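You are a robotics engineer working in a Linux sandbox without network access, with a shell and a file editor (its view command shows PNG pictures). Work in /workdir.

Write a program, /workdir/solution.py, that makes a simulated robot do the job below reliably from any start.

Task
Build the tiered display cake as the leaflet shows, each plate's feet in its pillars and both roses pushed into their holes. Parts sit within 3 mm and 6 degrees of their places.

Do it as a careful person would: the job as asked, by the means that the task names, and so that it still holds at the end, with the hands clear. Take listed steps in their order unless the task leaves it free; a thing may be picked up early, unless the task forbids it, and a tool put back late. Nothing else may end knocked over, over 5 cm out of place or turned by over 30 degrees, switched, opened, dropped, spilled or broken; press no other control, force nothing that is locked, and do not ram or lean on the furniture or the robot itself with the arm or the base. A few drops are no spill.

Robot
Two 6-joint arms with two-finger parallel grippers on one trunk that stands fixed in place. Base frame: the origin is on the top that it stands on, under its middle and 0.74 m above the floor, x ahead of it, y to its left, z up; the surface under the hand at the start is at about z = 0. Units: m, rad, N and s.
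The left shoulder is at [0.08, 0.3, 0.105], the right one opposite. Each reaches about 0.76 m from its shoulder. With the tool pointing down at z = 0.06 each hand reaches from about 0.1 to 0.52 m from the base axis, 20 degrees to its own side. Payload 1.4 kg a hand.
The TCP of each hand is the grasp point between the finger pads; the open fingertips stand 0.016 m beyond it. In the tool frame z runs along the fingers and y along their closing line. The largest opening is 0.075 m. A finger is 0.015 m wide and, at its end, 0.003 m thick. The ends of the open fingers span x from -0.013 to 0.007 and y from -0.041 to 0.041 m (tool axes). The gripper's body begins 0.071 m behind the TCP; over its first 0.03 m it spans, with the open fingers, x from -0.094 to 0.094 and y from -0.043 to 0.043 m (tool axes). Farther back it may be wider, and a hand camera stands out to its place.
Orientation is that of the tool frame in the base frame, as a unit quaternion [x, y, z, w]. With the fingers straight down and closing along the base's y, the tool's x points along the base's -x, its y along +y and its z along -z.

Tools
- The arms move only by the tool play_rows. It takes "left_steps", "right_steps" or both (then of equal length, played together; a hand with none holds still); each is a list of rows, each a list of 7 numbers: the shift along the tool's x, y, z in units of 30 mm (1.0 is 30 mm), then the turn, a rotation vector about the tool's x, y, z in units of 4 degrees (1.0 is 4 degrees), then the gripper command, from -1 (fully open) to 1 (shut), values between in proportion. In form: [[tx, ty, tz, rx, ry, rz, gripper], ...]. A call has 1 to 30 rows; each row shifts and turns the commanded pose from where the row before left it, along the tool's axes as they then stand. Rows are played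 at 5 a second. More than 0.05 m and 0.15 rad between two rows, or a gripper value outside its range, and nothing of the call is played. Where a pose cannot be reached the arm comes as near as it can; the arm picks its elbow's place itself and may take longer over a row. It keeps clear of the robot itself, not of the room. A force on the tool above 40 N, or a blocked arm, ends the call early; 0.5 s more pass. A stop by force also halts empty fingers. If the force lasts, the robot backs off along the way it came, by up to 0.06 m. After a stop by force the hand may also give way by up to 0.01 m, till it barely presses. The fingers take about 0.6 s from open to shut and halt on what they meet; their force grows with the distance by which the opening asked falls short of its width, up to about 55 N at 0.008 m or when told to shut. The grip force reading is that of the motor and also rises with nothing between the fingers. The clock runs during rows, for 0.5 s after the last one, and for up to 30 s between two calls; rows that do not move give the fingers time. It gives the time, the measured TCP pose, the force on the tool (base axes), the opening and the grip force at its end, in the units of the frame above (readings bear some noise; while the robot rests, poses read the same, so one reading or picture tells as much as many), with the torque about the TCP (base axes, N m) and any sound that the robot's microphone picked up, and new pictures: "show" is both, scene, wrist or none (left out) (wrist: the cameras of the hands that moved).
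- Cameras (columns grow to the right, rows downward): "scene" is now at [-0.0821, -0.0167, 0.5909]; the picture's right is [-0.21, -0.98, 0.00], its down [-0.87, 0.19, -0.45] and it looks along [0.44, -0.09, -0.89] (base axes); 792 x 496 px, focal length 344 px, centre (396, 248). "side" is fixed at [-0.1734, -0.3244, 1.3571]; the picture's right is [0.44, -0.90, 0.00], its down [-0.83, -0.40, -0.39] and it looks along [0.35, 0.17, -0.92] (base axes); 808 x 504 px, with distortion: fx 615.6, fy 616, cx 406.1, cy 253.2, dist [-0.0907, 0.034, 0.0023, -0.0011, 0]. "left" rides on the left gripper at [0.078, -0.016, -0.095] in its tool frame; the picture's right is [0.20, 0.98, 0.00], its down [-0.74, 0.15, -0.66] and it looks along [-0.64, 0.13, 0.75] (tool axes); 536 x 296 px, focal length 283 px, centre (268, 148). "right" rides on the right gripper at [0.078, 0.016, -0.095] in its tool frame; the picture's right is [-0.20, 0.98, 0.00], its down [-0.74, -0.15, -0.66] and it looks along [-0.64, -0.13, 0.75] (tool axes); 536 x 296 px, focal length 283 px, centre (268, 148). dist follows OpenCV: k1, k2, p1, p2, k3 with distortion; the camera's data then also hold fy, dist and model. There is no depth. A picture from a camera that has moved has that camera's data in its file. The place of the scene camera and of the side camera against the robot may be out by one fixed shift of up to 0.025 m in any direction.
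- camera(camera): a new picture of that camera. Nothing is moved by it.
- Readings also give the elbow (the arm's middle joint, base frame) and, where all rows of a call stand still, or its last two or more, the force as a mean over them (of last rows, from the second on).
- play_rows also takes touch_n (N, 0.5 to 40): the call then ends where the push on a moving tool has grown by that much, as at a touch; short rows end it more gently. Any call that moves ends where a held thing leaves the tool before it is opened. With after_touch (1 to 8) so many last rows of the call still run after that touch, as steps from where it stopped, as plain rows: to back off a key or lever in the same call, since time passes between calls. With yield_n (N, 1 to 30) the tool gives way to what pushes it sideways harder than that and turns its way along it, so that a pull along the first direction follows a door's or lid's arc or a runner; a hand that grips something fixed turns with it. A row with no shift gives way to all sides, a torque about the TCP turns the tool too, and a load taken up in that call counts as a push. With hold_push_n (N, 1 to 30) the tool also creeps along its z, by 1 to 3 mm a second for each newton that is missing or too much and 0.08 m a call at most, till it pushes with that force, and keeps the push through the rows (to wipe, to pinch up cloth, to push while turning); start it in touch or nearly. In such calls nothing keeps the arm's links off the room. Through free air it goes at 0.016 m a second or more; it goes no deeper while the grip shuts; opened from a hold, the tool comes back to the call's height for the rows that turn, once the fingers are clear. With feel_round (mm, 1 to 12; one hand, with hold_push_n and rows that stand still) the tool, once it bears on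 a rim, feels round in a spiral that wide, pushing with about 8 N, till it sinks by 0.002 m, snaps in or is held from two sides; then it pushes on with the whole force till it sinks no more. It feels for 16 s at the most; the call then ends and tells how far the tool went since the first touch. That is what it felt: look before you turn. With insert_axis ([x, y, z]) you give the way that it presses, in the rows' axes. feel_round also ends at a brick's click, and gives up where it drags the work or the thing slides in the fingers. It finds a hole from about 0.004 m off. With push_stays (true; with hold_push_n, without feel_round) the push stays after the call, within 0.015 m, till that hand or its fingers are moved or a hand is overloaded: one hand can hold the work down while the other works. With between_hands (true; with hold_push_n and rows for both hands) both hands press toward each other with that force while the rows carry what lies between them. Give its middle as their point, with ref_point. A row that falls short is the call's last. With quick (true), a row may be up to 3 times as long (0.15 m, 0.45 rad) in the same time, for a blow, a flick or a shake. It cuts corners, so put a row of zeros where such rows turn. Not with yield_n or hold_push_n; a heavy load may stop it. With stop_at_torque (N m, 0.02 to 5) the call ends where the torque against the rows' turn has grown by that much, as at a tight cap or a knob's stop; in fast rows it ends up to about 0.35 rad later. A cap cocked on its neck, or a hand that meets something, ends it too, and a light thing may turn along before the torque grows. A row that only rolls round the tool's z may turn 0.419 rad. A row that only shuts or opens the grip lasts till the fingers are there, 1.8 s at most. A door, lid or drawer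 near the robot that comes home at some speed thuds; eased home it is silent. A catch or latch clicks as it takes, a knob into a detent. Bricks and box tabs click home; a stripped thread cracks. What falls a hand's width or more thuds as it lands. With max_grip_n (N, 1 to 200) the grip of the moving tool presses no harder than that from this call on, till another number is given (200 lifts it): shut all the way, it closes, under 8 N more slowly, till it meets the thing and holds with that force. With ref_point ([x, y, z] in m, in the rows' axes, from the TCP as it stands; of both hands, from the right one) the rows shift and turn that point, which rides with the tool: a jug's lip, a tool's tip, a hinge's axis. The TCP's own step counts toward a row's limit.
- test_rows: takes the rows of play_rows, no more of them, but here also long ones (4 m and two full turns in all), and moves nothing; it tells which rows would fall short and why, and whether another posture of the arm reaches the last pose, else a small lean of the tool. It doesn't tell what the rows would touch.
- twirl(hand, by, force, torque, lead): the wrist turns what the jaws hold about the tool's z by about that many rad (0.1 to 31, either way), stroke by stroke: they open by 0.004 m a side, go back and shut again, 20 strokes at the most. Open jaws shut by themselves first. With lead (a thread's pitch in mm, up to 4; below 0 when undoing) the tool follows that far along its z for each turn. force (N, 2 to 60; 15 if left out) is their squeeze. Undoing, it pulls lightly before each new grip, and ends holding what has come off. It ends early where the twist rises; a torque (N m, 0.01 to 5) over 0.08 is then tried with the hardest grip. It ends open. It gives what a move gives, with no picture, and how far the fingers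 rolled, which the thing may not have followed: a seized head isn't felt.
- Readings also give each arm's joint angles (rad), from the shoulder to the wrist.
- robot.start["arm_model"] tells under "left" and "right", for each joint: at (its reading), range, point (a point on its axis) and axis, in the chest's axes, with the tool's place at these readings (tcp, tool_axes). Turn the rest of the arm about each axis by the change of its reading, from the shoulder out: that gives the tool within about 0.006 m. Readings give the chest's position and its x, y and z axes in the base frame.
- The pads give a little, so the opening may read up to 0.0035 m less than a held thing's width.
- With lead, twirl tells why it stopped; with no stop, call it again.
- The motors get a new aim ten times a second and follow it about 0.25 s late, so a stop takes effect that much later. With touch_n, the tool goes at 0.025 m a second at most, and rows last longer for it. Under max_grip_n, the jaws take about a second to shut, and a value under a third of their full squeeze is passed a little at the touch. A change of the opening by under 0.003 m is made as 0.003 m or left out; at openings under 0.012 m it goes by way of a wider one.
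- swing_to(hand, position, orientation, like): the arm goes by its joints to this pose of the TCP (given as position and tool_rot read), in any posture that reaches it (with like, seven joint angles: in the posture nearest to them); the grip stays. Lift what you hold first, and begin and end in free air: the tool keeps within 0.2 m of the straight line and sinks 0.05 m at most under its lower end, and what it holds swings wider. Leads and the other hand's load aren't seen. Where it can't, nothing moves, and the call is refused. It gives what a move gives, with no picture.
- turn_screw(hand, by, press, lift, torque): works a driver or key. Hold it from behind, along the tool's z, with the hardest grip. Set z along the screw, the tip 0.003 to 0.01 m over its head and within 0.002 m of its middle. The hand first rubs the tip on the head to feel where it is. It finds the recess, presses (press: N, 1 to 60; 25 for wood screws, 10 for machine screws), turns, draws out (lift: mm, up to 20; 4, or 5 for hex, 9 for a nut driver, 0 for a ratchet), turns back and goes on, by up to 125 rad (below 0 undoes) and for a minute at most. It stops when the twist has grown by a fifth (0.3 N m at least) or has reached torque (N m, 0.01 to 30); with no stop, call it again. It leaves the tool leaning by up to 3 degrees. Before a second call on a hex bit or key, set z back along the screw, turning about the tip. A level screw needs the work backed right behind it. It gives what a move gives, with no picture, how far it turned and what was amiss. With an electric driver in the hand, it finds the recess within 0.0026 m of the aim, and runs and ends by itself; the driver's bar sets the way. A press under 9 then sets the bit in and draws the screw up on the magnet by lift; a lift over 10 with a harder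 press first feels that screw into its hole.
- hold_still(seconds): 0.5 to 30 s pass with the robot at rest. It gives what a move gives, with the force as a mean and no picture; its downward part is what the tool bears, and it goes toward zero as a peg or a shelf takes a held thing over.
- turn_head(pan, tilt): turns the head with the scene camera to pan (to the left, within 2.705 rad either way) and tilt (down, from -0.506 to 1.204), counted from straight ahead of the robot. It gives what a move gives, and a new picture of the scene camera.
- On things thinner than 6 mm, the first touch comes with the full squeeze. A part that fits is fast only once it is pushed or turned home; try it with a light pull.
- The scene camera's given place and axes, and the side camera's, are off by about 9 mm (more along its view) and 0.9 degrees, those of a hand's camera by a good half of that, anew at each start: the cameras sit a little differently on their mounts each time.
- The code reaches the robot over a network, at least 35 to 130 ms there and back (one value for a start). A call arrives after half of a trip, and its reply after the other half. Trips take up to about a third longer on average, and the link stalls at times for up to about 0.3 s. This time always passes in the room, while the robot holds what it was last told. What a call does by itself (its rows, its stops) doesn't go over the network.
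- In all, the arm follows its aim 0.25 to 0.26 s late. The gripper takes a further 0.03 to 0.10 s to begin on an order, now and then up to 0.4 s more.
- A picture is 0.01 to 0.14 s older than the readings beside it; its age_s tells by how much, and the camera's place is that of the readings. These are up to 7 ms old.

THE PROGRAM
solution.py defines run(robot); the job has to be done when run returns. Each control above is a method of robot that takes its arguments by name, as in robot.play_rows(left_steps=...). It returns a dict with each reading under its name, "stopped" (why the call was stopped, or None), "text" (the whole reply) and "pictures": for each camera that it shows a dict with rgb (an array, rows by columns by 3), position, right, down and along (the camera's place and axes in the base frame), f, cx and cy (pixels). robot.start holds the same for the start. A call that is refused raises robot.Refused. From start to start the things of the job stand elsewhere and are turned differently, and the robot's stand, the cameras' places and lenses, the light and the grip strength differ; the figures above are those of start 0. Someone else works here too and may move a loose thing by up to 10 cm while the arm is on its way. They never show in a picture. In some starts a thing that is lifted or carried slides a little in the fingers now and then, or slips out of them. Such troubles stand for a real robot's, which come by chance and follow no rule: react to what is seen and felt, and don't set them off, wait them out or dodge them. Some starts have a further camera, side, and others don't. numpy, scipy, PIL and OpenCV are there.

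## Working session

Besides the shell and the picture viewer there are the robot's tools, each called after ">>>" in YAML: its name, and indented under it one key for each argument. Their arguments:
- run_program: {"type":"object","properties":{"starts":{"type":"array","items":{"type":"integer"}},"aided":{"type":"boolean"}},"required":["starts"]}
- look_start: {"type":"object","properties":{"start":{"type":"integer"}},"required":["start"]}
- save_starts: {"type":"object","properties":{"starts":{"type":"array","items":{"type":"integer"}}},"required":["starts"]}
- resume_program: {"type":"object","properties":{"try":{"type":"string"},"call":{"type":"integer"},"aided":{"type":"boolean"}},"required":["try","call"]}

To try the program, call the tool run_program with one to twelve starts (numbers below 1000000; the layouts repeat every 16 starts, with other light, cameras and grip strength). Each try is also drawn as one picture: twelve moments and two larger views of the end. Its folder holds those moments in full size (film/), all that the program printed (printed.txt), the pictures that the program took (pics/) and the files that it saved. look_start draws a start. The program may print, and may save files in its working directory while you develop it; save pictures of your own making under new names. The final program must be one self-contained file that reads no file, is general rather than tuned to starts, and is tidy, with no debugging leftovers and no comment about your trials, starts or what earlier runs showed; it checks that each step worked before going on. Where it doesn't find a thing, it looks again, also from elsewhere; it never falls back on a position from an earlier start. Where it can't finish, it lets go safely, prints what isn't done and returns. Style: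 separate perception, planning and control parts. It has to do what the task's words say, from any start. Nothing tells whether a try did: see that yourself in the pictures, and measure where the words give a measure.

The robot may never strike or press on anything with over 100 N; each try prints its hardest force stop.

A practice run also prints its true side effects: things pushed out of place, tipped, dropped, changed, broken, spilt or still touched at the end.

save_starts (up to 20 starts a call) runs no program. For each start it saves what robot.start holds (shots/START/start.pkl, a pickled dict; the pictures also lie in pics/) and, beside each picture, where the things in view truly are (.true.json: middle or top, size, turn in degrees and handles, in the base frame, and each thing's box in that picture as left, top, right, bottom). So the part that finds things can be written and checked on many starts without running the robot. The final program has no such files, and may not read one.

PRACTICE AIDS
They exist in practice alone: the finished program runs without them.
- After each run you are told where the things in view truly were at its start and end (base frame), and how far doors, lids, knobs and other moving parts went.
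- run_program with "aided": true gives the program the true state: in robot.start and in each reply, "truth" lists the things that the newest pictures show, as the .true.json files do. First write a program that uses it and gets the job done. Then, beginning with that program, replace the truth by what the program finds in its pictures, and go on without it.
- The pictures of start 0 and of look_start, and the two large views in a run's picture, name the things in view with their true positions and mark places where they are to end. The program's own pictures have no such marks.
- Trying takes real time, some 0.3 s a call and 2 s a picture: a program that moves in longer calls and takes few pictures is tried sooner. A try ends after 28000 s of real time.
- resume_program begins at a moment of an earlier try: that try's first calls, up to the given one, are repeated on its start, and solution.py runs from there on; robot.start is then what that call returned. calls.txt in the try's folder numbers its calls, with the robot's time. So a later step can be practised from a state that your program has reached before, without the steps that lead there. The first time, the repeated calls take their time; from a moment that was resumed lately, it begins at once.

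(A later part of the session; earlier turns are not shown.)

```bash
cd /workdir && cat src/b_shapes.py src/f_space.py
```

```text
# What a surface looks like. OPEN is whatever lies behind a thing, VAGUE has no one colour.
OPEN, WHITE, CREAM, GOLD, RIM, RIBBON, PETAL, LEAF, DARK, WOOD, MARBLE, SHADE, VAGUE = range(13)
PALE = [WHITE, CREAM, MARBLE]


class Shape:
    """What a rigid body offers: cast (rays), lines (candidate edges) and distance (to points)."""

    def edges(self, eye, spacing):
        """Points where the material changes as seen from the eye, the direction across
        each edge, and the materials before and beyond it."""
        points, tangents = self.lines(eye, spacing)
        across = unit(np.cross(points - eye, tangents))
        before, beyond = (self.cast(eye, unit(points + side * 6e-5 * across - eye))[1] for side in (-1, 1))
        flip = before == OPEN
        across[flip], before[flip], beyond[flip] = -across[flip], beyond[flip], OPEN
        keep = (before != beyond) & (before != VAGUE) & (beyond != VAGUE)
        return points[keep], across[keep], before[keep], beyond[keep]


class Board(Shape):
    """A box that stands on its frame's origin; sizes in mm."""

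    def __init__(self, size, material):
        self.half, self.material = MM * np.array(size) / 2, material
        self.middle, self.top, self.reach = UP * self.half, 2 * self.half[2], norm(self.half)

    def cast(self, eye, rays):
        near_side = (self.middle - np.sign(rays) * self.half - eye) / (rays + 1e-12)
        far_side = (self.middle + np.sign(rays) * self.half - eye) / (rays + 1e-12)
        hit = (near_side.max(1) < far_side.min(1)) & (near_side.max(1) > 0)
        return np.where(hit, near_side.max(1), np.inf), np.where(hit, self.material, OPEN)

    def lines(self, eye, spacing):
        points, tangents = [], []
        for axis, half in enumerate(self.half):
            steps = np.linspace(-1, 1, 2 + int(min(2 * half / spacing, 40)))[1:-1]
            points.append(np.roll(np.c_[tuple(grid(steps, [-1, 1], [-1, 1]))], axis, 1))
            tangents.append(np.tile(np.eye(3)[axis], (len(points[-1]), 1)))
        return np.concatenate(points) * self.half + self.middle, np.concatenate(tangents)

    def distance(self, points):
        return box_distance(np.abs(points - self.middle) - self.half)


class Turned(Shape):
    """A solid of revolution, with holes let into its top and feet set under it.

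    A profile lists (radius, height, material of the stretch up to here) in mm, from the
    bottom upward. Height 0 is the face that the part rests on once it is seated.
    """

    def __init__(self, profile, holes=(), feet=()):
        self.profile = MM * np.array(profile, float)[:, :2]
        self.radius, self.top = self.profile.max(0)
        self.material = profile[int(np.argmax(self.profile[:, 1]))][2]
        self.holes = np.array([(x * MM, y * MM, self.top) for x, y, _ in holes]).reshape(-1, 3)
        self.feet = np.array([(x * MM, y * MM, 0.0) for x, y in feet]).reshape(-1, 3)
        self.mouths = np.array([(bore + 1.5) * MM for _, _, bore in holes])
        turned = [(np.zeros(3), profile)]
        turned += [(at, [(bore + 1.5, 0, CREAM), (bore, -1.5, CREAM), (bore, -14, DARK), (0, -14, DARK)])
                   for at, (_, _, bore) in zip(self.holes, holes)]
        turned += [(at, [(0, -7, DARK), (2.3, -7, DARK), (3.7, -4, DARK), (3.7, 0, DARK)]) for at in self.feet]
        cones = np.array([(*(at + UP * z0 * MM), r0 * MM, (r1 - r0) * MM, (z1 - z0 or 0.02) * MM, material, n)
                          for n, (at, points) in enumerate(turned)
                          for (r0, z0, _), (r1, z1, material) in zip(points, points[1:])])
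        self.origins, (self.start, self.flare, self.rise) = cones[:, :3], cones[:, 3:6].T
        self.materials, self.pierced = cones[:, 6].astype(int), cones[:, 7] == 0
        self.bottom = self.origins[:, 2].min()
        self.middle = UP * (self.top + self.bottom) / 2
        self.reach = np.hypot(self.radius, (self.top - self.bottom) / 2)

    def cast(self, eye, rays):
        origin, slope = eye - self.origins, self.flare / self.rise
        radius = self.start + slope * origin[:, 2]
        climb = rays[:, 2:] * slope
        a = (rays[:, :2] ** 2).sum(1, keepdims=True) - climb ** 2
        b = rays[:, :2] @ origin[:, :2].T - radius * climb
        root = b * b - a * ((origin[:, :2] ** 2).sum(1) - radius ** 2)
        distance = (-b - np.sign(self.rise) * np.sqrt(np.abs(root))) / (a + 1e-30)
        share = (origin[:, 2] + distance * rays[:, 2:]) / self.rise
        distance[(root < 0) | (share < -1e-3) | (share > 1 + 1e-3) | (distance < 0)] = np.inf
        if len(self.holes) and eye[2] > self.top:
            on_top = eye + rays * (self.top - eye[2]) / np.minimum(rays[:, 2:], -1e-9)
            through = (norm(on_top[:, None] - self.holes) < 0.997 * self.mouths).any(1)
            distance[np.ix_(through, self.pierced)] = np.inf
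        nearest = distance.min(1)
        return nearest, np.where(np.isfinite(nearest), self.materials[distance.argmin(1)], OPEN)

    def lines(self, eye, spacing):
        counts = np.where(self.start > 0, np.clip(2 * np.pi * self.start / spacing, 10, 110), 0).astype(int)
        cone = np.repeat(np.arange(len(counts)), counts)
        angle = 2 * np.pi * (np.arange(len(cone)) + 0.3) / counts[cone]
        points = [self.origins[cone] + ring(self.start[cone], 0, angle)]
        tangents = [ring(1, 0, angle + np.pi / 2)]
        origin = eye - self.origins
        cosine = (self.start + self.flare / self.rise * origin[:, 2]) / (norm(origin[:, :2]) + 1e-9)
        counts = np.where(np.abs(cosine) < 1, np.hypot(self.flare, self.rise) / spacing + 0.6, 0).astype(int)
        cone = np.repeat(np.arange(len(counts)), counts)
        share = (np.arange(len(cone)) % counts[cone] + 0.5) / counts[cone]
        for side in (1, -1):
            angle = np.arctan2(origin[cone, 1], origin[cone, 0]) + side * np.arccos(cosine[cone])
            along = ring(self.flare[cone], self.rise[cone], angle)
            points.append(self.origins[cone] + ring(self.start[cone], 0, angle) + share[:, None] * along)
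            tangents.append(along)
        return np.concatenate(points), np.concatenate(tangents)

    def distance(self, points):
        walls = self.rise > 1.2 * MM
        offset, half = points[..., None, :] - self.origins[walls], self.rise[walls] / 2
        radius = (self.start + self.flare / 2 + np.abs(self.flare) / 4)[walls]
        beyond = np.stack([norm(offset[..., :2]) - radius, np.abs(offset[..., 2] - half) - half], -1)
        return box_distance(beyond).min(-1)

    @cached_property
    def spheres(self):
        """Centres and radii of spheres that stand for the part while it is carried."""
        if self.radius < 0.03:
            heights = np.linspace(self.bottom + 2 * MM, self.top - 0.6 * self.radius, 8)
            centres = heights[:, None] * UP
            return centres, np.minimum(self.radius, 0.55 * (heights - self.bottom))
        angles, cake = np.arange(0, 360, 12) * DEG, self.profile[-2, 0] + 3 * MM
        layers = [(ring(self.radius - 2 * MM, 2 * MM, angles), 2.5 * MM), (self.feet - 3 * MM * UP, 4 * MM),
                  (ring(cake - 15 * MM, self.top - 16 * MM, angles[::3]), 19 * MM)]
        return np.concatenate([c for c, _ in layers]), np.concatenate([np.full(len(c), r) for c, r in layers])


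def box_distance(beyond):
    return norm(np.maximum(beyond, 0)) + np.minimum(beyond.max(-1), 0)


def square(half):
    return [(half, half), (-half, half), (-half, -half), (half, -half)]


def drum(radius, bottom, top):
    return Turned([(0, bottom, VAGUE), (radius, bottom, VAGUE), (radius, top, VAGUE), (0, top, VAGUE)])


def pillar_shape(collar, shaft, peg, height):
    return Turned([(0, -13, WHITE), (peg - 1.5, -13, WHITE), (peg, -9, WHITE), (peg, 0, WHITE), (collar, 0, WHITE),
                   (collar, 3, WHITE), (shaft, 6, WHITE), (shaft, height - 10, WHITE), (collar, height - 10, WHITE),
                   (collar, height - 7.5, WHITE), (collar, height - 4.5, GOLD), (collar, height, WHITE),
                   (5.5, height, WHITE), (4, height - 2.5, WHITE), (4, height - 11, DARK), (0, height - 11, DARK)])


def tier_shape(plate, thick, cake, ribbon, height, holes, feet=()):
    face, edge = (GOLD, RIM) if feet else (MARBLE, MARBLE)
    return Turned([(0, 0, SHADE), (plate, 0, SHADE), (plate, thick, edge), (cake + 2.5, thick, face),
                   (cake + 2.5, thick + 3, VAGUE), (cake, thick + 5, VAGUE), (cake, ribbon, RIBBON),
                   (cake, height - 3, CREAM), (cake - 1, height - 1, CREAM), (cake - 3, height, CREAM),
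                   (0, height, CREAM)], holes, feet)


TALL = pillar_shape(11, 8, 4, 50)
SHORT = pillar_shape(9, 6.8, 3.7, 40)
ROSE = Turned([(0, -13, WHITE), (1.4, -13, WHITE), (2.8, -9, WHITE), (2.8, 0, WHITE), (10, 0, LEAF), (12, 3, LEAF),
               (13.2, 3, PETAL), (15.2, 8, PETAL), (16.5, 17, PETAL),
               (12, 21.5, PETAL), (4, 24.5, PETAL), (0, 24.5, PETAL)])
BOTTOM = tier_shape(115, 10, 95, 27, 64, [(x, y, 4.7) for x, y in square(36.8)] + [(0, 0, 3.2)])
MIDDLE = tier_shape(78, 4, 61.9, 19.7, 48, [(x, y, 3.8) for x, y in square(21.9)], square(36.8))
TOP = tier_shape(55, 4, 39, 19.7, 42, [(0, 0, 3.3)], square(21.9))
TIER_NAMES = {BOTTOM: "bottom tier", MIDDLE: "middle tier", TOP: "top tier"}
STAND_HEIGHT = 42 * MM
STANDS = {MIDDLE: drum(57, -42, -7), TOP: drum(38, -42, -7)}
WEIGHTS = {MIDDLE: 2.8, TOP: 1.2}
RACK = Board((106, 258, 20), WOOD)
BRACKETS = {MIDDLE: Board((22, 164, 7), VAGUE), TOP: Board((22, 124, 7), VAGUE), RACK: Board((154, 24, 7), VAGUE)}
# The heights of the faces on which a stray part may come to lie.
FACES = {RACK: [RACK.top], **{tier: [tier.profile[2, 1], tier.top] for tier in (BOTTOM, MIDDLE, TOP)}}
LEAFLET, LEAFLET_LEAN = Board((3, 420, 305), WHITE), 30 * DEG


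@dataclass(eq=False)
class Thing:
    """A body where it was last seen, and how plainly the pictures showed it there."""
    shape: Shape
    frame: np.ndarray
    name: str = ""
    score: float = 0.0
    marks: tuple = ()    # for each view, how plainly it showed each edge point
    covariance: np.ndarray = None

    @property
    def support(self):
        """How much of the pictures this pose explains, beyond what chance would."""
        return sum((marks - 0.15).sum() for marks in self.marks)

    @property
    def scores(self):
        """The score in each view; NaN where little of the thing was in sight."""
        return np.array([marks.mean() if len(marks) > 20 else np.nan for marks in self.marks])

    @property
    def axis(self):
        return self.frame[:3, 2]

    @property
    def centre(self):
        return self.at(self.shape.middle)

    def at(self, points):
        return points @ self.frame[:3, :3].T + self.frame[:3, 3]

    def local(self, points):
        return (points - self.frame[:3, 3]) @ self.frame[:3, :3]

    def moved(self, motion):
        return replace(self, frame=motion @ self.frame)

    def cast(self, eye, rays):
        return self.shape.cast(self.local(eye), rays @ self.frame[:3, :3])


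# ======================================================================================
# Planning
# ======================================================================================

WIDEST = 0.075
POLE = [Thing(drum(50, 0, 75), shift([0.0, 0.0, 0.0])), Thing(drum(30, 0, 600), shift([-0.02, 0.0, 0.0])),
        Thing(drum(70, 0, 600), shift([-0.085, 0.0, 0.0])), Thing(drum(110, 500, 700), shift([-0.06, 0.0, 0.0]))]
ARM_FEET = [Thing(Board((100, 220, 80), VAGUE), shift([0.05, y, 0.0])) for y in (0.3, -0.3)]


class Space:
    """All that one arm, with a given opening and load, has to keep clear of."""

    # The gap wanted at close work by the base, upper arm, forearm, wrist, hand, fingers and load.
    WANTED = MM * np.array([1, 22, 22, 20, 12, 5, 5])
    # A further berth that they give to things on the table; the long links' bulk is known only roughly.
    BERTH = MM * np.array([0, 18, 12, 4, 0, 0, 0])
    FARTHEST = 0.68

    def __init__(self, model, things, other_arm, width=WIDEST, load=None, floor=0.0):
        self.model, self.things, self.other_arm = model, list(things) + POLE + ARM_FEET, other_arm
        self.width, self.load, self.floor = width, load, floor
        self.keeps_level = bool(load) and load.shape in STANDS
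        self.radii, self.group = model.radii, model.group
        if load:
            self.radii = np.r_[self.radii, load.shape.spheres[1]]
            self.group = np.r_[self.group, np.full(len(load.shape.spheres[1]), 6)]

    def spheres(self, q):
        centres = self.model.spheres(q, self.width)
        if not self.load:
            return centres
        return np.concatenate([centres, apply(self.model.tool(q), self.load.at(self.load.shape.spheres[0]))], -2)

    def gaps(self, q):
        """For each posture, the gap between each sphere of the arm and what is nearest to it."""
        centres = self.spheres(np.atleast_2d(q))
        gaps = np.minimum(centres[..., 2] + 3.5 * MM * (self.group == 5), self.FARTHEST - centres[..., 0])
        for thing in self.things:
            berth = self.BERTH[self.group] * (thing not in POLE + ARM_FEET) + 4 * MM * (thing.shape is LEAFLET)
            close = ((centres - thing.centre) ** 2).sum(-1) < (thing.shape.reach + self.radii + berth + 0.03) ** 2
            close = np.nonzero(close & (self.group > (thing in ARM_FEET)))
            if close[1].size:
                distance = thing.shape.distance(thing.local(centres[close]))
                gaps[close] = np.minimum(gaps[close], distance - berth[close[1]])
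        own = self.group < 2
        for which, others, radii in [(self.group > 2, centres[:, own], self.radii[own]),
                                     *([(self.group > 0, *self.other_arm)] if self.other_arm else [])]:
            gaps[:, which] = np.minimum(gaps[:, which], (distances(centres[:, which], others) - radii).min(-1))
        # The robot keeps a wide and uncertain berth round the arms' feet, so gaps to those count for less.
        feet = np.min([foot.shape.distance(foot.local(centres)) for foot in ARM_FEET], 0) - self.radii
        feet = np.where((self.group > 1) & (self.group < 6), np.maximum(feet - 14 * MM, 0.25 * feet), 1.0)
        return np.where(self.group > 0, np.minimum(gaps - self.radii, feet), 1.0)

    def crowded(self, q):
        """Whether the other arm would be in the way of work in this posture."""
        return (distances(self.spheres(q), self.other_arm[0]) - self.other_arm[1] - self.radii[:, None]).min() < 0.06

    def room(self, q, wanted=None):
        """For each posture, the tightest gap as a share of the gap wanted; below 0 if out of reach."""
        q = np.atleast_2d(q)
        wanted = self.WANTED[self.group] if wanted is None else wanted
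        room = np.full(len(q), -9.0)
        usable = np.flatnonzero(self.model.slack(q) > 0.03)
        for first in range(0, len(usable), 200):
            some = usable[first:first + 200]
            room[some] = (self.gaps(q[some]) / wanted).min(1)
        return room

    def daring(self, q):
        """How high the load is carried and how far a tier is tilted, in units of a harmless amount."""
        if not self.load:
            return np.zeros((len(q), 2))
        frames = self.model.tool(q) @ self.load.frame
        return np.c_[frames[:, 2, 3] / 0.06, np.arccos(np.clip(frames[:, 2, 2], -1, 1)) * self.keeps_level / (8 * DEG)]

    def detour(self, random, spread):
        """A random change of posture; with a tier in the hand, one that does not tilt it."""
        change = random.normal(0, spread, 6)
        if self.keeps_level:
            change[3], change[5] = -change[1] - change[2], 0.0
        return change

    def route(self, start, goal, margin=0.022):
        """Corners of a way through joint space that stays clear and above the floor, or None (RRT-connect).

        Near its ends the way may be as tight as they are. It carries the load as low and level as it can.
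        """
        ends = np.array([start, goal])
        end_gaps, end_centres, end_daring = self.gaps(ends), self.spheres(ends), self.daring(ends).max(0)
        least_slack, attempt = min(self.model.slack(ends).min() - 0.02, 0.02), 0

        def free(a, b):
            q = np.linspace(a, b, 2 + int(np.abs(b - a).max() / 0.035))
            if (self.daring(q) > end_daring + 1 + attempt / 300).any():
                return False
            centres = self.spheres(q)
            gone = norm(centres - end_centres[:, None])
            lowest = np.minimum((end_centres[:, None, :, 2] - 3 * MM + 0.15 * gone).min(0), self.floor + self.radii)
            return ((centres[..., 2] >= lowest)[:, self.group > 2].all() and self.model.slack(q).min() > least_slack
                    and (self.gaps(q) >= np.minimum((end_gaps[:, None] - 2 * MM + 0.1 * gone).min(0), margin)).all())

        if free(start, goal):
            return [goal]
        random, trees = np.random.default_rng(len(self.model.shunned)), [[[start]], [[goal]]]
        for attempt in range(1500):
            grown, other = trees[attempt % 2], trees[1 - attempt % 2]
            target = np.clip(start + random.random() * (goal - start) + self.detour(random, 0.3 + attempt / 500),
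                             self.model.LOW + [0.1, 0.1, 0.6, 0.1, 0.1, 0.1], self.model.HIGH - 0.1)
            branch = min(grown, key=lambda way: norm(way[-1] - target))
            corner = branch[-1] + (target - branch[-1]) * min(1.0, random.uniform(0.1, 0.7) / norm(target - branch[-1]))
            if not free(branch[-1], corner):
                continue
            grown.append(branch + [corner])
            rest = min(other, key=lambda way: norm(way[-1] - corner))
            if free(corner, rest[-1]):
                way = (grown[-1] + rest[::-1])[::1 if attempt % 2 == 0 else -1]
                corners, at = [], 0
                while at < len(way) - 1:
                    at = next(n for n in range(len(way) - 1, at, -1) if n == at + 1 or free(way[at], way[n]))
                    corners.append(way[at])
                return corners
        return None


def parked(model):
    """The posture in which an arm waits while the other one works."""
    return model.solve(pose(turn(2, 0.3 * model.side) @ turn(1, 135 * DEG), [0.28, 0.39 * model.side, 0.27]))


def bulk_of(model, q, width=WIDEST, load=None, drops=(0.0,)):
    """Centres and radii of the spheres that the other arm has to keep out of, also as this one sinks by the drops."""
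    space = Space(model, [], None, width, load)
    radii = space.radii + MM * np.array([6, 12, 12, 12, 12, 0, 0])[space.group]
    return np.concatenate([space.spheres(q) - drop * UP for drop in drops]), np.tile(radii, len(drops))


def distances(a, b):
    """Distances between all points of a and all points of b."""
    squares = (a ** 2).sum(-1)[..., None] + (b ** 2).sum(-1)[..., None, :] - 2 * a @ np.swapaxes(b, -1, -2)
    return np.sqrt(np.maximum(squares, 0))


def effort(q, start):
    return norm((q - start) * [1, 1, 1, 0.6, 0.6, 0.4])


def viewpoints(space, target, ranges, elevations, margin=0.025, asides=(0,)):
    """Postures in which the hand's camera has the target ahead of the fingers, and its poses there."""
    azimuth, elevation, distance, roll, aside = grid(np.arange(0, 360, 20) * DEG, np.array(elevations) * DEG, ranges,
                                                     np.arange(0, 360, 30) * DEG, np.array(asides) * DEG)
    outward = ring(np.cos(elevation), np.sin(elevation), azimuth)
    cameras = (axis_frame(-outward, target + distance[:, None] * outward)
               @ pose(turn(2, roll) @ turn(1, aside) @ turn(0, -9 * DEG)))
    q = space.model.solve(cameras @ inverse(space.model.mount))
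    good = (space.room(q, margin) > 1) & (space.model.slack(q) > 0.08)
    good[good] = (space.spheres(q[good])[..., 2] - space.radii)[:, space.group > 2].min(1) > space.floor
    return q[good], cameras[good]


def varied(postures, count, start):
    """Some postures that differ as much as they can, in an order that keeps the ways short."""
    chosen = list(postures[np.argsort(effort(postures, start))[:1]])
    while len(chosen) < min(count, len(postures)):
        chosen.append(postures[np.argmax(effort(postures[:, None], np.array(chosen)).min(1))])
    while chosen:
        start = chosen.pop(int(np.argmin(effort(np.array(chosen), start))))
        yield start
```

```bash
cd /workdir && cat src/d_find.py src/h_control.py
```

```text
# The stretch of table (x, y) on which things are looked for.
AREA = np.array([[-0.06, -0.68], [0.62, 0.6]])
QUARTER = np.arange(-45, 45, 15) * DEG
DOWN = unit([[0.01, 0, -1]])


def best(things):
    return max(things, key=lambda thing: thing.score, default=None)


def area_spots(spacing):
    return np.c_[tuple(grid(*(np.arange(low, high, spacing) for low, high in AREA.T), [0.0]))]


def find_fixture(shape, view, yaws, height=0.0, lean=0.0, others=(), unsure=0.001):
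    """Searches the whole table for a large thing that stands at a known height."""
    base = pose(turn(1, lean), UP * height)
    mark = apply(base, (shape.middle if lean else UP * shape.top)[None])
    spots = area_spots(0.05)
    spots = spots[view.shows(spots + mark, others) & (view.like(shape.material, view.project(spots + mark)) > 0.5)]
    guesses = [slide(Thing(shape, pose(turn(2, yaw), spot) @ base), view, 0.035, others)
               for spot in spots for yaw in yaws]
    guesses.sort(key=lambda thing: -thing.score)
    return best(fit(guess, [view], near(guess.frame, [0.02, 0.02, unsure], [unsure, unsure, 0.2]),
                    others, (10, 7, 4, 2.5, 2))
                for guess in guesses[:4])


def find_tier(rough, view, others):
    """A loose tier as a view shows it: near where it was, or else upright at any place and height."""
    guess = slide(rough, view, 0.02, others)
    seen = fit(guess, [view], near(guess.frame, [0.01, 0.01, 0.3 * MM], [0.002, 0.002, 0.1]),
               others, (10, 6, 4, 2.5, 2))
    heights = np.arange(0.007, 0.22, 0.035) if seen.score < 0.5 else []
    return best([seen, *filter(None, (find_fixture(rough.shape, view, QUARTER, height, others=others, unsure=0.03)
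                                      for height in heights))])


def stack_motion(stack, centre, view):
    """The motion on the table that takes a stack of things to a new centre and turns it as the view shows it."""
    def support(motion):
        moved = [thing.moved(motion) for thing in stack]
        return sum(fit(thing, [view], near(thing.frame, 1 * MM, 0.3 * DEG),
                       [other for other in moved if other is not thing], (3, 2)).support
                   for thing in moved)

    return max(pose(turn(2, np.arange(-45, 45, 1.5) * DEG), centre * [1, 1, 0]) @ shift(stack[0].centre * [-1, -1, 0]),
               key=support)


def resting_poses(shape, spot, tilts=None):
    """The ways in which a small part can rest with its middle over a spot."""
    for tilt in np.array(tilts or ((0, 54, 84, 120, 150, 180) if shape is ROSE else (0, 90, 180))) * DEG:
        radius, height = (shape.profile - shape.middle[1:]).T
        lift = (radius * np.sin(tilt) - height * np.cos(tilt)).max()
        for azimuth in np.arange(0, 360, 30 if shape is ROSE else 15) * DEG if 0 < tilt < 3 else [0.0]:
            yield axis_frame(ring(np.sin(tilt), np.cos(tilt), azimuth), spot + UP * lift) @ shift(-shape.middle)


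def resting_belief(thing, height=3 * MM):
    """A belief that a part keeps its tilt and height, which gives way to plain evidence."""
    tilt = (6 if thing.shape is ROSE and thing.axis[2] < 0.9 else 1.5) * DEG

    def belief(frame):
        moved = Thing(thing.shape, frame).centre - thing.centre
        turned = gap(thing.frame, frame)[3:]
        firm = np.r_[moved[2] / height, turned[:2] / tilt]
        return np.r_[moved[:2] / 0.01, turned[2] / 0.3, 2 * np.arcsinh(firm / 2)]
    return belief


def part_name(thing, view):
    if thing.shape is not ROSE:
        return "tall pillar" if thing.shape is TALL else "short pillar"
    column, row = np.rint(view.project(thing.at(UP * 0.012))).astype(int)
    half = int(0.016 / view.pixel_size(thing.centre))
    patch = np.s_[max(row - half, 0):row + half, max(column - half, 0):column + half]
    weights = view.likeness[PETAL][patch] * view.colour[patch][..., 0] + 1e-6
    return "red rose" if np.average(view.hue[0][patch], weights=weights) > 1.15 else "pink rose"


def backdrop(eye, rays, things):
    """How far each ray goes before it meets one of the things or the table, and what it meets."""
    distances, materials = eye[2] / np.maximum(-rays[:, 2], 1e-3), np.full(len(rays), OPEN)
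    for thing in things:
        ahead = np.flatnonzero(norm(np.cross(thing.centre - eye, rays)) < thing.shape.reach)
        distance, material = thing.cast(eye, rays[ahead])
        nearer = distance < distances[ahead]
        distances[ahead[nearer]] = distance[nearer]
        materials[ahead[nearer]] = material[nearer] if thing.shape in FACES else VAGUE
    return distances, materials


def levels_under(view, pixel, fixtures):
    """The heights of the faces on which a part that is seen at a pixel may lie."""
    levels = []
    for level in [0.0] + [thing.frame[2, 3] + face for thing in fixtures for face in FACES.get(thing.shape, ())]:
        spot = view.on_level(pixel, level + 0.012)
        drop = backdrop(spot, DOWN, fixtures)[0][0]
        if abs(drop - 0.012) < 3 * MM and all(thing.shape.distance(thing.local(spot)) > -8 * MM for thing in fixtures):
            levels.append(level)
    return levels or [0.0]


# What gives a part away: a material, the shapes that have it, the backdrops that hide it, and its least half width.
CLUES = [(PETAL, [ROSE], [RIBBON, VAGUE], 4 * MM), (WHITE, [TALL, SHORT], PALE + [VAGUE, DARK], 4 * MM)]
# On a cake, only its gold band shows a pillar.
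CLUES_ON_CAKE = {ROSE: CLUES, **{shape: CLUES + [(GOLD, [shape], [OPEN, WOOD, GOLD, RIM, DARK, VAGUE], 1 * MM)]
                                 for shape in (TALL, SHORT)}}


def find_parts(view, fixtures, farthest=1.0, clues=CLUES):
    """The pillars and roses that a view shows."""
    step = 2
    pixels = np.stack(np.meshgrid(*(np.arange(0, n, step) for n in view.size)), -1)
    rays = view.rays(pixels)
    distance, behind = (x.reshape(pixels.shape[:2]) for x in backdrop(view.eye, rays.reshape(-1, 3), fixtures))
    ground = view.eye + distance[..., None] * rays
    inside = (((ground[..., :2] > AREA[0]) & (ground[..., :2] < AREA[1])).all(-1) & (norm(ground) > 0.07)
              & (distance < farthest))
    inside[inside] = view.shows(ground[inside])
    found, light = [], ndimage.gaussian_filter(view.colour[::step, ::step, 0], 2) ** 2
    for material, shapes, alike, thinnest in clues:
        mask = ndimage.binary_fill_holes((view.likeness[material, ::step, ::step] > 0.6) & ndimage.binary_erosion(
            inside & ~np.isin(behind, alike), iterations=2))
        for _ in range(24 if material == WHITE else 4):
            for part in found:
                covered = np.zeros_like(mask)
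                covered[mask] = part.cast(view.eye, rays[mask])[1] != OPEN
                mask &= ~ndimage.binary_dilation(covered, iterations=2)
            thickness = ndimage.distance_transform_edt(mask) * step * distance / view.focal
            seed = np.unravel_index(np.argmax(ndimage.gaussian_filter(thickness, 1) * (thickness >= thinnest) * light),
                                    mask.shape)
            if thickness[seed] < thinnest:
                break
            apart = norm(rays - rays[seed]) * distance[seed]
            pixel = pixels[mask & (apart < (0.012 if material == GOLD else 0.03))].mean(0)
            part = explain_patch([view], pixel, shapes, fixtures + found,
                                 levels_under(view, pixel, fixtures), material == GOLD)
            mask &= apart > 0.01
            if part.score > 0.42 and all(norm(part.centre - other.centre) > 0.014 for other in found + fixtures):
                found.append(part)
    return found


def explain_patch(views, pixel, shapes, others, levels, is_band=False):
    """The part and pose that best account for a patch of the first view, and suit the other views."""
    fits = []
    for level in levels:
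        guesses = []
        for shape in shapes:
            for frame in resting_poses(shape, UP * level):
                guess = Thing(shape, frame)
                mark = guess.at(UP * (shape.top - 6 * MM)) if is_band else guess.centre
                guess = guess.moved(shift(views[0].on_level(pixel, mark[2]) - mark))
                guess = slide(guess, views[0], 0.01 if is_band else 0.018, others)
                guess.score += sum(slide(guess, view, 2.5 * MM, others).score for view in views[1:])
                guesses.append(guess)
        guesses.sort(key=lambda thing: -thing.score)
        fits += [fit(guess, views, resting_belief(guess), others, (4, 2.5, 1.5))
                 for guess in guesses[:12 if is_band else 5]]
    return best(replace(part, score=part.score * min(1.0, 0.3 + Outline(part, views[0], others).share),
                        name=part_name(part, views[0])) for part in fits)


# ======================================================================================
# Control
# ======================================================================================

class Setback(Exception):
    """A step did not go as planned; the job looks again and tries anew."""


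class Blocked(Setback):
    """An arm could not get to where it was sent, but touched nothing."""


class Arm:
    """Moves one arm through rows, and corrects the lag of its soft joints by the readings."""

    FRICTION = DEG * np.array([0.2, 0.45, 0.35, 0.4, 0.5, 0.4])
    USUAL_LEAD = DEG * np.array([0, -0.3, -0.4, -0.3, 0, 0])
    WAIST_PLAY = np.array([0.002, 0, 0, 0, 0, 0])

    def __init__(self, rig, hand):
        self.rig, self.hand, self.model = rig, hand, ArmModel(hand)
        self.first_picture = rig.robot.start["pictures"][hand]
        self.model.mount = inverse(self.read_pose) @ picture_frame(self.first_picture)
        self.command = self.last_pose = self.read_pose
        self.heading, self.lag, self.lead = np.zeros((3, 6))
        self.opening = self.width
        self.load, self.weight, self.way_out = None, 0.0, None

    def read(self, name):
        return np.array(self.rig.reading[f"{self.hand}_{name}"])

    @property
    def read_pose(self):
        return pose(Rotation.from_quat(self.read("tool_rot")).as_matrix(), self.read("position"))

    def follow(self):
        """Takes in a new reading. No weight loads the waist, so it trails its motor by the gears' play."""
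        before, now = self.model.motors(np.array([self.last_pose, self.read_pose]))
        self.lag, self.last_pose = np.clip(self.lag + before - now, -self.WAIST_PLAY, self.WAIST_PLAY), self.read_pose

    @property
    def q(self):
        return self.model.true_joints(self.model.motors(self.read_pose) + self.lag)

    @property
    def aim(self):
        return self.model.motors(self.command) + self.model.offsets

    @property
    def tool(self):
        return self.model.tool(self.q)

    @property
    def width(self):
        return float(self.read("width"))

    @property
    def held(self):
        return self.load.moved(self.tool)

    @property
    def holds(self):
        return bool(self.load) and self.width > (1.5 if self.load.shape in STANDS else 4) * MM

    def anchor(self):
        """Makes the robot's commanded pose and this arm's idea of it one and the same."""
        note("anchoring", self.hand, np.degrees(self.aim - self.aim_for(self.q)).round(1), self.weight)  #D
        self.weight *= self.holds
        self.command = self.model.as_read(self.aim_for(self.q))
        with suppress(self.rig.robot.Refused):
            self.rig.take(self.rig.robot.swing_to(
                hand=self.hand, position=self.command[:3, 3].tolist(), like=self.read("joint angles").tolist(),
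                orientation=Rotation.from_matrix(self.command[:3, :3]).as_quat().tolist()))

    def play(self, corners, pace=0.01, rest=0, **options):
        """Goes through the joint corners at up to pace metres a row, and then rests for some rows."""
        aims = [self.aim]
        for corner in corners:
            steps = gap(*(self.model.tool(np.linspace(aims[-1], corner, 21))[part] for part in (np.s_[:-1], np.s_[1:])))
            length = 20 * max(norm(steps[:, :3]).max(), norm(steps[:, 3:]).max() / 4)
            change = corner - aims[-1]
            self.heading = np.where(np.abs(change) > 1e-4, np.sign(change), self.heading)
            aims += list(np.linspace(aims[-1], corner, 2 + int(length / pace))[1:])
        aims += [aims[-1]] * rest
        tools = self.model.as_read(np.array(aims))
        steps = gap(np.eye(4), inverse(tools[:-1]) @ tools[1:]) / np.repeat([0.03, 4 * DEG], 3)
        rows = np.c_[steps, np.full(len(steps), np.clip(1 - 2 * self.opening / WIDEST, -1, 1))].round(9)
        for first in range(0, len(rows), 30):
            options[f"{self.hand}_steps"] = rows[first:first + 30].tolist()
            self.rig.take(self.rig.robot.play_rows(**options))
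            stopped = self.rig.reading["stopped"]
            if stopped or "out of reach" in self.rig.reading["text"]:
                self.anchor()
                self.model.shunned.append(self.q)
                message = f"the {self.hand} arm's move ended early: {stopped or 'out of reach'}"
                raise Setback(message) if stopped else Blocked(message)
            self.command = tools[:first + 31][-1]

    def aim_for(self, q, force=0.0):
        """The command that holds the arm in a posture while its load bears down on something with a force."""
        if not self.load:
            return q + self.lead
        point = apply(self.model.tool(q), self.load.centre[None])[..., 0, :]
        return q + self.lead + yielding(self.model, q, point, (self.weight - force) * UP)

    def learn_lead(self):
        """At rest in free air, notes how far the command is ahead of the arm, and the load's share in that."""
        if self.weight:
            sag = (self.aim_for(self.q) - self.aim_for(self.q, 1.0)) / self.FRICTION
            unusual = (self.lead + self.aim - self.aim_for(self.q) - self.USUAL_LEAD) / self.FRICTION
            self.weight = float(np.clip(self.weight + sag @ unusual / (sag @ sag + 3), 0.3, 6))
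        self.lead = np.clip(self.lead + self.aim - self.aim_for(self.q), -5 * self.FRICTION, 5 * self.FRICTION)

    def travel(self, space, goal, pace=0.03):
        corners = space.route(self.q, goal) or space.route(self.q, goal, margin=0.008)
        if not corners:
            raise Blocked(f"the {self.hand} arm has no clear way")
        eased, self.lead, self.way_out = [], self.USUAL_LEAD, None
        for start, end in zip([self.q] + corners, corners):
            share = min(0.2, 0.03 / max(np.abs(end - start).max(), 1e-6))
            eased += [start + k * (end - start) for k in (share, 0.5, 1 - 2 * share, 1 - 0.5 * share, 1)]
        self.play(self.aim_for(np.array(eased)), pace, rest=1)
        if (np.abs(self.aim - self.aim_for(self.q)) > 3.5 * self.FRICTION).any():
            self.anchor()
        self.learn_lead()

    def glide(self, goal, pace=0.008):
        """Moves the tool along a straight line. Friction changes sides in the joints that turn back."""
        start = self.tool
        way = gap(start, goal)
        count = 1 + int(max(norm(way[:3]), norm(way[3:]) / 4) / pace)
        q = self.model.solve(np.array([nudge(start, way * n / count) for n in range(1, count + 1)]))
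        if not (self.model.slack(q) > -0.02).all():
            self.model.shunned.append(self.q)
            raise Blocked(f"a straight move of the {self.hand} arm leaves its reach")
        turning_back = np.clip((self.q - q) * self.heading, 0, self.FRICTION)
        self.play(self.aim_for(q) - self.heading * turning_back, 1.5 * pace, rest=1)

    @property
    def held_back(self):
        """Whether the tool is so far behind its command that it must be leaning on something."""
        return norm(gap(*self.model.tool(np.array([self.aim_for(self.q), self.aim])))[:3]) > 0.013

    def settle(self, goal, tolerance=0.5 * MM, point=np.zeros(3), until=lambda: False):
        """Corrects the command until the tool, and above all a point on it, rests at the goal."""
        q = self.model.solve(goal)
        for gain in (1.0, 0.9, 0.7, 0.6, 0.5, 0.5):
            miss = gap(self.tool @ shift(point), goal @ shift(point))
            settled = max(norm(miss[:3] / tolerance), norm(miss[3:] / tolerance) / 20) < 1
            if self.held_back or until():
                return
            if settled or norm(miss[:3]) > 0.025 or not np.isfinite(q).all():
                break
            change = np.where(np.abs(q - self.q) > 0.03 * DEG, q - self.q, 0)
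            self.play([self.aim + gain * (change - self.heading * self.FRICTION * (change * self.heading < 0))], rest=1)
        self.learn_lead()

    def reach(self, goal, pace=0.008, **settling):
        self.glide(goal, pace)
        self.settle(goal, **settling)

    def withdraw(self):
        """Goes back along the straight line by which the hand went in among things, as far as it reaches."""
        if self.way_out is not None:
            ends = [nudge(self.tool, share * gap(self.tool, self.way_out)) for share in (1.0, 0.8, 0.6)]
            self.glide(next((end for end in ends if self.model.slack(self.model.solve(end)) > -0.02), ends[-1]), 0.006)
        self.way_out = None

    def press(self, goal, force):
        """Pushes the load straight down with a force, on the upright line through the goal."""
        q = self.model.solve(shift(UP * (self.tool[2, 3] - goal[2, 3] - 1 * MM)) @ goal)
        self.play([self.aim_for(q if np.isfinite(q).all() else self.q, force)], rest=2)

    def bear(self, weight):
        """Takes the load's weight over, or hands it back, without moving."""
        self.weight = weight
        self.play([self.aim_for(self.q)], rest=1)

    def open(self, width=WIDEST):
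        self.opening, self.load, self.weight = width, None, 0.0
        if abs(self.width - width) > 2 * MM:
            self.play([], rest=2, max_grip_n=200)

    def grip(self, force):
        self.opening = 0.0
        self.play([], rest=4, max_grip_n=force)


def picture_frame(picture):
    axes = np.c_[picture["right"], picture["down"], picture["along"]]
    return pose(Rotation.from_matrix(axes).as_matrix(), picture["position"])


class Rig:
    """The robot: its two arms and its cameras."""

    def __init__(self, robot):
        self.robot, self.reading = robot, robot.start
        self.left, self.right = self.arms = [Arm(self, hand) for hand in HANDS]
        self.balances = {name: View(robot.start["pictures"][name], None, None).table_balance()
                         for name in HANDS + ("scene",)}

    @property
    def mishaps(self):
        """What ends an attempt: a setback, a refused call, or figures that do not work out."""
        return Setback, self.robot.Refused, ValueError

    def take(self, reading):
        self.reading = reading
        for arm in self.arms:
            arm.follow()

    def arm(self, hand):
        return self.arms[HANDS.index(hand)]

    def other(self, arm):
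        return self.right if arm is self.left else self.left

    def turn_head(self, aside):
        pan, tilt = self.robot.start["head pan, tilt"]
        self.robot.turn_head(pan=pan + aside, tilt=tilt)

    def look(self, arm=None):
        """A new view from an arm's camera, or from the head's."""
        name = arm.hand if arm else "scene"
        picture = self.robot.camera(camera=name)["pictures"][name]
        frame = arm.tool @ arm.model.mount if arm else picture_frame(picture)
        return View(picture, frame, Bulk([(a.model, a.q, a.width) for a in self.arms]), self.balances[name])
```

```bash
cd /workdir && sed -n 1,244p src/a_geometry.py; cat dev/hack_drop.py dev/plantest.py
```

```text
"""Builds the tiered display cake with a two-armed robot.

The file has five parts: geometry (the robot's and the parts' shapes), perception,
planning, control, and the job itself, which follows the leaflet's steps.
"""
from collections import Counter
from contextlib import suppress
from copy import copy
from dataclasses import dataclass, replace
from functools import cached_property

import cv2
import numpy as np
from scipy import ndimage
from scipy.optimize import least_squares
from scipy.spatial.transform import Rotation

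# ======================================================================================
# Geometry
# ======================================================================================

DEG = np.pi / 180
MM = 1e-3
UP = np.array([0.0, 0.0, 1.0])
HANDS = ("left", "right")


def norm(v):
    return np.linalg.norm(v, axis=-1)


def unit(v):
    v = np.asarray(v, float)
    return v / np.maximum(norm(v), 1e-12)[..., None]


def wrap(angle, period=2 * np.pi):
    return (angle + period / 2) % period - period / 2


def rot(vector):
    return cv2.Rodrigues(np.asarray(vector, float))[0]


def rotvec(matrix):
    return Rotation.from_matrix(matrix).as_rotvec()


def turn(axis, angle):
    """Rotation matrices about a coordinate axis (0, 1 or 2) for any array of angles."""
    angle = np.asarray(angle, float)
    i, j = (axis + 1) % 3, (axis + 2) % 3
    out = np.zeros(angle.shape + (3, 3))
    out[..., axis, axis] = 1
    out[..., i, i] = out[..., j, j] = np.cos(angle)
    out[..., j, i] = np.sin(angle)
    out[..., i, j] = -np.sin(angle)
    return out


def pose(rotation=np.eye(3), position=(0.0, 0.0, 0.0)):
    rotation, position = np.asarray(rotation, float), np.asarray(position, float)
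    out = np.zeros(np.broadcast_shapes(rotation.shape[:-2], position.shape[:-1]) + (4, 4))
    out[..., :3, :3], out[..., :3, 3], out[..., 3, 3] = rotation, position, 1
    return out


def shift(vector):
    return pose(position=vector)


def inverse(frame):
    back = np.swapaxes(frame[..., :3, :3], -1, -2)
    return pose(back, -(back @ frame[..., :3, 3:])[..., 0])


def apply(frame, points):
    return points @ np.swapaxes(frame[..., :3, :3], -1, -2) + frame[..., None, :3, 3]


def nudge(frame, step):
    """The frame shifted and turned about its own origin by a 6-vector in outer axes."""
    return pose(rot(step[3:6]) @ frame[:3, :3], frame[:3, 3] + step[:3])


def gap(start, goal):
    """The 6-vector that nudges one frame onto another."""
    turned = rotvec(goal[..., :3, :3] @ np.swapaxes(start[..., :3, :3], -1, -2))
    return np.concatenate([goal[..., :3, 3] - start[..., :3, 3], turned], -1)


def axis_frame(axis, origin):
    """A frame whose z is the axis and whose y is level."""
    axis = unit(axis)
    azimuth, tilt = np.arctan2(axis[..., 1], axis[..., 0]), np.arccos(np.clip(axis[..., 2], -1, 1))
    return pose(turn(2, azimuth) @ turn(1, tilt), origin)


def levelled(frame, height):
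    return pose(turn(2, np.arctan2(frame[1, 0], frame[0, 0])), [*frame[:2, 3], height])


def nearest_turn(frame, other):
    """Of a frame's four quarter turns about its z, the one that is most like another frame."""
    return min(frame @ pose(turn(2, np.arange(4) * np.pi / 2)), key=lambda turned: norm(gap(other, turned)[3:]))


def ring(radius, height, angles):
    return np.stack(np.broadcast_arrays(radius * np.cos(angles), radius * np.sin(angles), height), -1)


def grid(*axes):
    """Every combination of the given values, as one flat array for each axis."""
    return [a.ravel() for a in np.meshgrid(*axes, indexing="ij")]


class ArmModel:
    """Kinematics and bulk of one arm, with the corrections that calibration finds."""

    LOW = np.array([-2.58, -1.535, 0.035, -1.535, -1.535, -2.059])
    HIGH = np.array([2.58, 2.059, 3.054, 1.535, 1.535, 2.059])
    SHOULDER = np.array([0.02, 0.0, 0.0])
    UPPER = np.array([0.0, 0.0, 0.264])
    FORE = np.array([0.245, 0.0, 0.06])
    LINK = np.array([0.074, 0.0, 0.0])
    TOOL = pose([[0, 0, 1], [0, 1, 0], [-1, 0, 0]], [0.1663, 0.0, -0.044])
    # For each moving link: its centre of mass, its mass, and how many joints carry it.
    MASSES = [((0, 0, 0.132), 1.4, 2), ((0.12, 0, 0.055), 1.0, 3),
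              ((0.05, 0, 0.05), 0.45, 4), ((-0.04, 0, -0.125), 1.0, 6)]
    # Spheres (x, z, radius in mm) that fill one finger, in tool axes.
    FINGER = MM * np.array(
        [(-2, 14.5, 1.5), (3, 14.5, 1.5), (-7, 8, 1.7), (0, 9, 1.7),
         (6, 9, 1.7), (-14, 0, 2.5), (-5, 0, 2.5), (5, 0, 2.5)]
        + [(x, -12, 3) for x in (-24, -10, 4)] + [(x, -24, 4.5) for x in (-34, -22, -10, 3)]
        + [(x, -38, 7) for x in (-46, -30, -15, 0)] + [(x, -59, 11) for x in (-84, -64, -44, -23, -2)])

    def __init__(self, hand):
        self.side = 1 if hand == "left" else -1
        self.base = shift([0.06, 0.3 * self.side, 0.105])
        self.offsets, self.softness = np.zeros(6), np.ones(3)
        self.mount, self.skew = np.eye(4), np.eye(4)
        self.shunned = []
        lens_y = -17 * self.side
        body = [(x, y, -79, 13) for x in (-81, -56, -31, -6) for y in (-29, 0, 29)]
        body += [(-44, 0, z, 31) for z in (-115, -140, -165, -190)]
        body += [(x, lens_y * (x + 44) / 130, -122, 8) for x in (-5, 12, 29, 46, 63)]
        body += [(87, lens_y + y, -108, 18) for y in (-11, 11)]
        links = [[(0, 0, -70, 48), (10, 0, -10, 62)],
                 [(0, 0, z, 42) for z in (55, 100, 145, 190)] + [(0, 0, 255, 54)],
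                 [(25, 0, 45, 48)] + [(x, 0, 60, 35) for x in (80, 120, 160, 200)] + [(245, 0, 60, 42)],
                 [(35, 0, 15, 36), (74, 0, 66, 41)], body]
        self.links = [MM * np.array(spheres, float) for spheres in links]
        self.radii = np.concatenate([s[:, 3] for s in self.links] + [self.FINGER[:, 2]] * 2)
        self.group = np.repeat(np.arange(6), [len(s) for s in self.links] + [2 * len(self.FINGER)])
        self.round = (self.group < 5) & ~np.isclose(self.radii, 13 * MM)

    def frames(self, q):
        q = np.asarray(q)
        waist = self.base @ pose(turn(2, q[..., 0]))
        upper = waist @ pose(turn(1, q[..., 1]), self.SHOULDER)
        fore = upper @ pose(turn(1, q[..., 2] - np.pi / 2), self.UPPER)
        link = fore @ pose(turn(1, q[..., 3]), self.FORE)
        tool = link @ pose(turn(2, q[..., 4]) @ turn(0, q[..., 5]), self.LINK) @ self.TOOL
        return waist, upper, fore, link, tool

    def tool(self, q):
        return self.frames(q)[-1]

    def solve(self, tool):
        """Joint angles that put the tool at the given poses; NaN where out of reach."""
        wrist = inverse(self.base) @ tool @ inverse(self.TOOL)
        x, y, z = np.moveaxis(wrist[..., :3, 3], -1, 0)
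        waist = np.arctan2(y, x)
        rest = turn(2, -waist) @ wrist[..., :3, :3]
        yaw = np.arcsin(np.clip(rest[..., 1, 0], -1, 1))
        pitch = np.arctan2(-rest[..., 2, 0], rest[..., 0, 0])
        rest = turn(2, -yaw) @ turn(1, -pitch) @ rest
        roll = np.arctan2(rest[..., 2, 1], rest[..., 1, 1])
        out = np.hypot(x, y) - self.SHOULDER[0] - self.LINK[0] * np.cos(pitch)
        high = z + self.LINK[0] * np.sin(pitch)
        a, b = norm(self.UPPER), norm(self.FORE)
        cosine = (out ** 2 + high ** 2 - a * a - b * b) / (2 * a * b)
        bend = np.arccos(np.where(np.abs(cosine) < 1, cosine, np.nan))
        shoulder = np.arctan2(out, high) - np.arctan2(b * np.sin(bend), a + b * np.cos(bend))
        elbow = bend + np.arctan2(self.FORE[2], self.FORE[0])
        return np.stack([waist, shoulder, elbow, wrap(pitch - shoulder - elbow + np.pi / 2), yaw, roll], -1)

    def motors(self, read_pose):
        return self.solve(self.skew @ read_pose)

    def as_read(self, q):
        """The pose that the robot itself would give for a posture."""
        return inverse(self.skew) @ self.tool(q - self.offsets)

    def slack(self, q):
        """How far (rad) a posture is from the joints' limits, from singular ones and from those that proved blocked."""
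        read = self.as_read(q)
        versions = np.array([q, q - self.offsets, self.solve(read)])
        room = np.minimum(np.minimum(versions - self.LOW, self.HIGH - versions).min(-1), versions[..., 2] - 0.5).min(0)
        wrist = (inverse(self.base) @ read @ inverse(self.TOOL))[..., :2, 3]
        room = np.minimum(room, 3 * ((wrist * ring(1, 0, q[..., 0])[..., :2]).sum(-1) - 0.085))
        for posture in self.shunned:
            room = np.minimum(room, 0.045 + 0.5 * norm(q - posture) ** 2)
        return np.nan_to_num(room, nan=-1.0)

    def torques(self, q, point, force):
        """The joint torques with which the tool exerts a force at a point."""
        waist, upper, fore, link, tool = self.frames(q)
        wrist = tool @ inverse(self.TOOL)
        joints = zip((waist, upper, fore, link, link @ shift(self.LINK), wrist), (2, 1, 1, 1, 2, 0))
        return np.stack([(np.cross(point - frame[..., :3, 3], force) * frame[..., :3, axis]).sum(-1)
                         for frame, axis in joints], -1)

    def true_joints(self, motors):
        """Where the links are, given the motors' angles: they sag, and rest on one side of the gears' play."""
        weight = sum(self.torques(motors, apply(frame, np.array([centre]))[..., 0, :], -9.8 * mass * UP)
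                     * (np.arange(6) < joints)
                     for frame, (centre, mass, joints) in zip(self.frames(motors)[1:], self.MASSES))
        sag = weight * np.repeat(self.softness[:2] * [0.0008, 0.004], 3)
        play = 0.0025 * self.softness[2] * np.tanh(weight / [1e3, 0.3, 0.3, 0.05, 0.05, 0.05])
        return motors + self.offsets + sag + play

    def fingertips(self, width):
        """The corners of the fingers that the hand's camera sees as their ends."""
        return np.array([(7.4 * MM, s * (width / 2 + 0.9 * MM) - 0.4 * MM * self.side, 11.3 * MM) for s in (1, -1)])

    def finger_centres(self, width):
        x, z, radius = self.FINGER.T
        return np.concatenate([np.c_[x, s * (width / 2 + radius), z] for s in (1, -1)])

    @staticmethod
    def hand_solids(width):
        """Both fingers and the gripper's body as planes (n, d), inside where n.p < d."""
        half = width / 2
        fingers = [[(0, -s, 0, -half - 0.0008), (1, 0, 0, 0.008), (0, 0, 1, 0.0155), (0, 0, -1, 0.07),
                    (-1, 0, 0.9, 0.02), (0, s, 0.3, half + 0.008)] for s in (1, -1)]
        body = [(1, 0, 0, 0.012), (-1, 0, 0, 0.096), (0, 1, 0, 0.045), (0, -1, 0, 0.045),
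                (0, 0, 1, -0.062), (0, 0, -1, 0.094)]
        return np.array(fingers + [body])

    def spheres(self, q, width):
        frames = self.frames(q)
        parts = [apply(frame, link[:, :3]) for frame, link in zip(frames, self.links)]
        return np.concatenate(parts + [apply(frames[-1], self.finger_centres(width))], -2)

_travel = Arm.travel; _dropped = []
def travel(self, space, goal, pace=0.03):
    if self.load and not _dropped:
        _dropped.append(1); way = [self.q] + space.route(self.q, goal)
        Q = np.concatenate([np.linspace(a, b, 2 + int(norm(a - b) / 0.05)) for a, b in zip(way, way[1:])])
        self.play(self.aim_for(Q[:int(len(Q) * DROP_AT)]), pace, rest=1)
        self.opening = 0.04; self.play([], rest=3); self.opening = 0.0; self.play([], rest=4)
        note('HACK dropped', self.held); self.anchor()
        raise Setback('the held thing left the tool')
    _travel(self, space, goal, pace)
Arm.travel = travel
DROP_AT = 0.5
exec(open('/workdir/dev/lib.py').read())
def lean(T): return np.degrees(np.arccos(-T[2,2]))
for s in map(int,sys.argv[2:]):
    th,loose=layout(s); things=list(th.values())+loose; B=th[BOTTOM].frame; M=B@shift(UP*(BOTTOM.top+TALL.top)); T=M@shift(UP*(MIDDLE.top+SHORT.top))
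    steps=[('pink rose',B@shift(BOTTOM.holes[4]))]+[('tall pillar',B@shift(BOTTOM.holes[i])) for i in (3,0,2,1)]+[('middle cake tier',M)]+[('short pillar',M@shift(MIDDLE.holes[i])) for i in (3,0,2,1)]+[('top cake tier',T),('red rose',T@shift(TOP.holes[0]))]
    print('layout',s,B[1,3])
    for name,seat in steps:
        part=next((p for p in things if p.name==name),None)
        if not part: print('  missing',name); continue
        things.remove(part); t=time.process_time()
        if sys.argv[1] in name+'*':
            sf=lambda hand,width,load=None,ignored=(): Space(ARMS[hand],things,bulk_of(ARMS[other_hand(hand)],parked(ARMS[other_hand(hand)])),width,load)
            D=Delivery(part.shape,seat,sf); m=D.picking(part); out='  %-12s %s '%(name[:12],part.centre[:2]); f=part.frame
            if m: out+='pick %s %.1f lean %.0f'%(m.hand,m.cost,lean(m.tool))+(' az %.0f b %.0f'%(np.degrees(np.arctan2(m.tool[1,2],m.tool[0,2])),np.degrees(np.arctan2(*(inverse(m.tool)@f)[[0,2],3])))if D.is_tier else '')
            for k in range(4):
                if not m: out+=' FAIL'; break
                load=Thing(part.shape,inverse(m.tool)@f); m=D.onward(m.hand,load)
                if m and m.offer is None: out+=' | seat %s %.1f lean %.0f'%(m.hand,m.cost,lean(m.tool)); break
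                if m: f=m.offer@load.frame; out+=' | over %.1f at %s yy %.1f zz %.1f'%(m.cost,f[:3,3].round(2),m.tool[:3,1]@m.offer[:3,1],m.tool[:3,2]@m.offer[:3,2])+(' b %.0f'%np.degrees(np.arctan2(*(inverse(m.tool)@f)[[0,2],3]))if D.is_tier else '')
            print(out,'%.1fs'%(time.process_time()-t))
        things.append(Thing(part.shape,seat))
```

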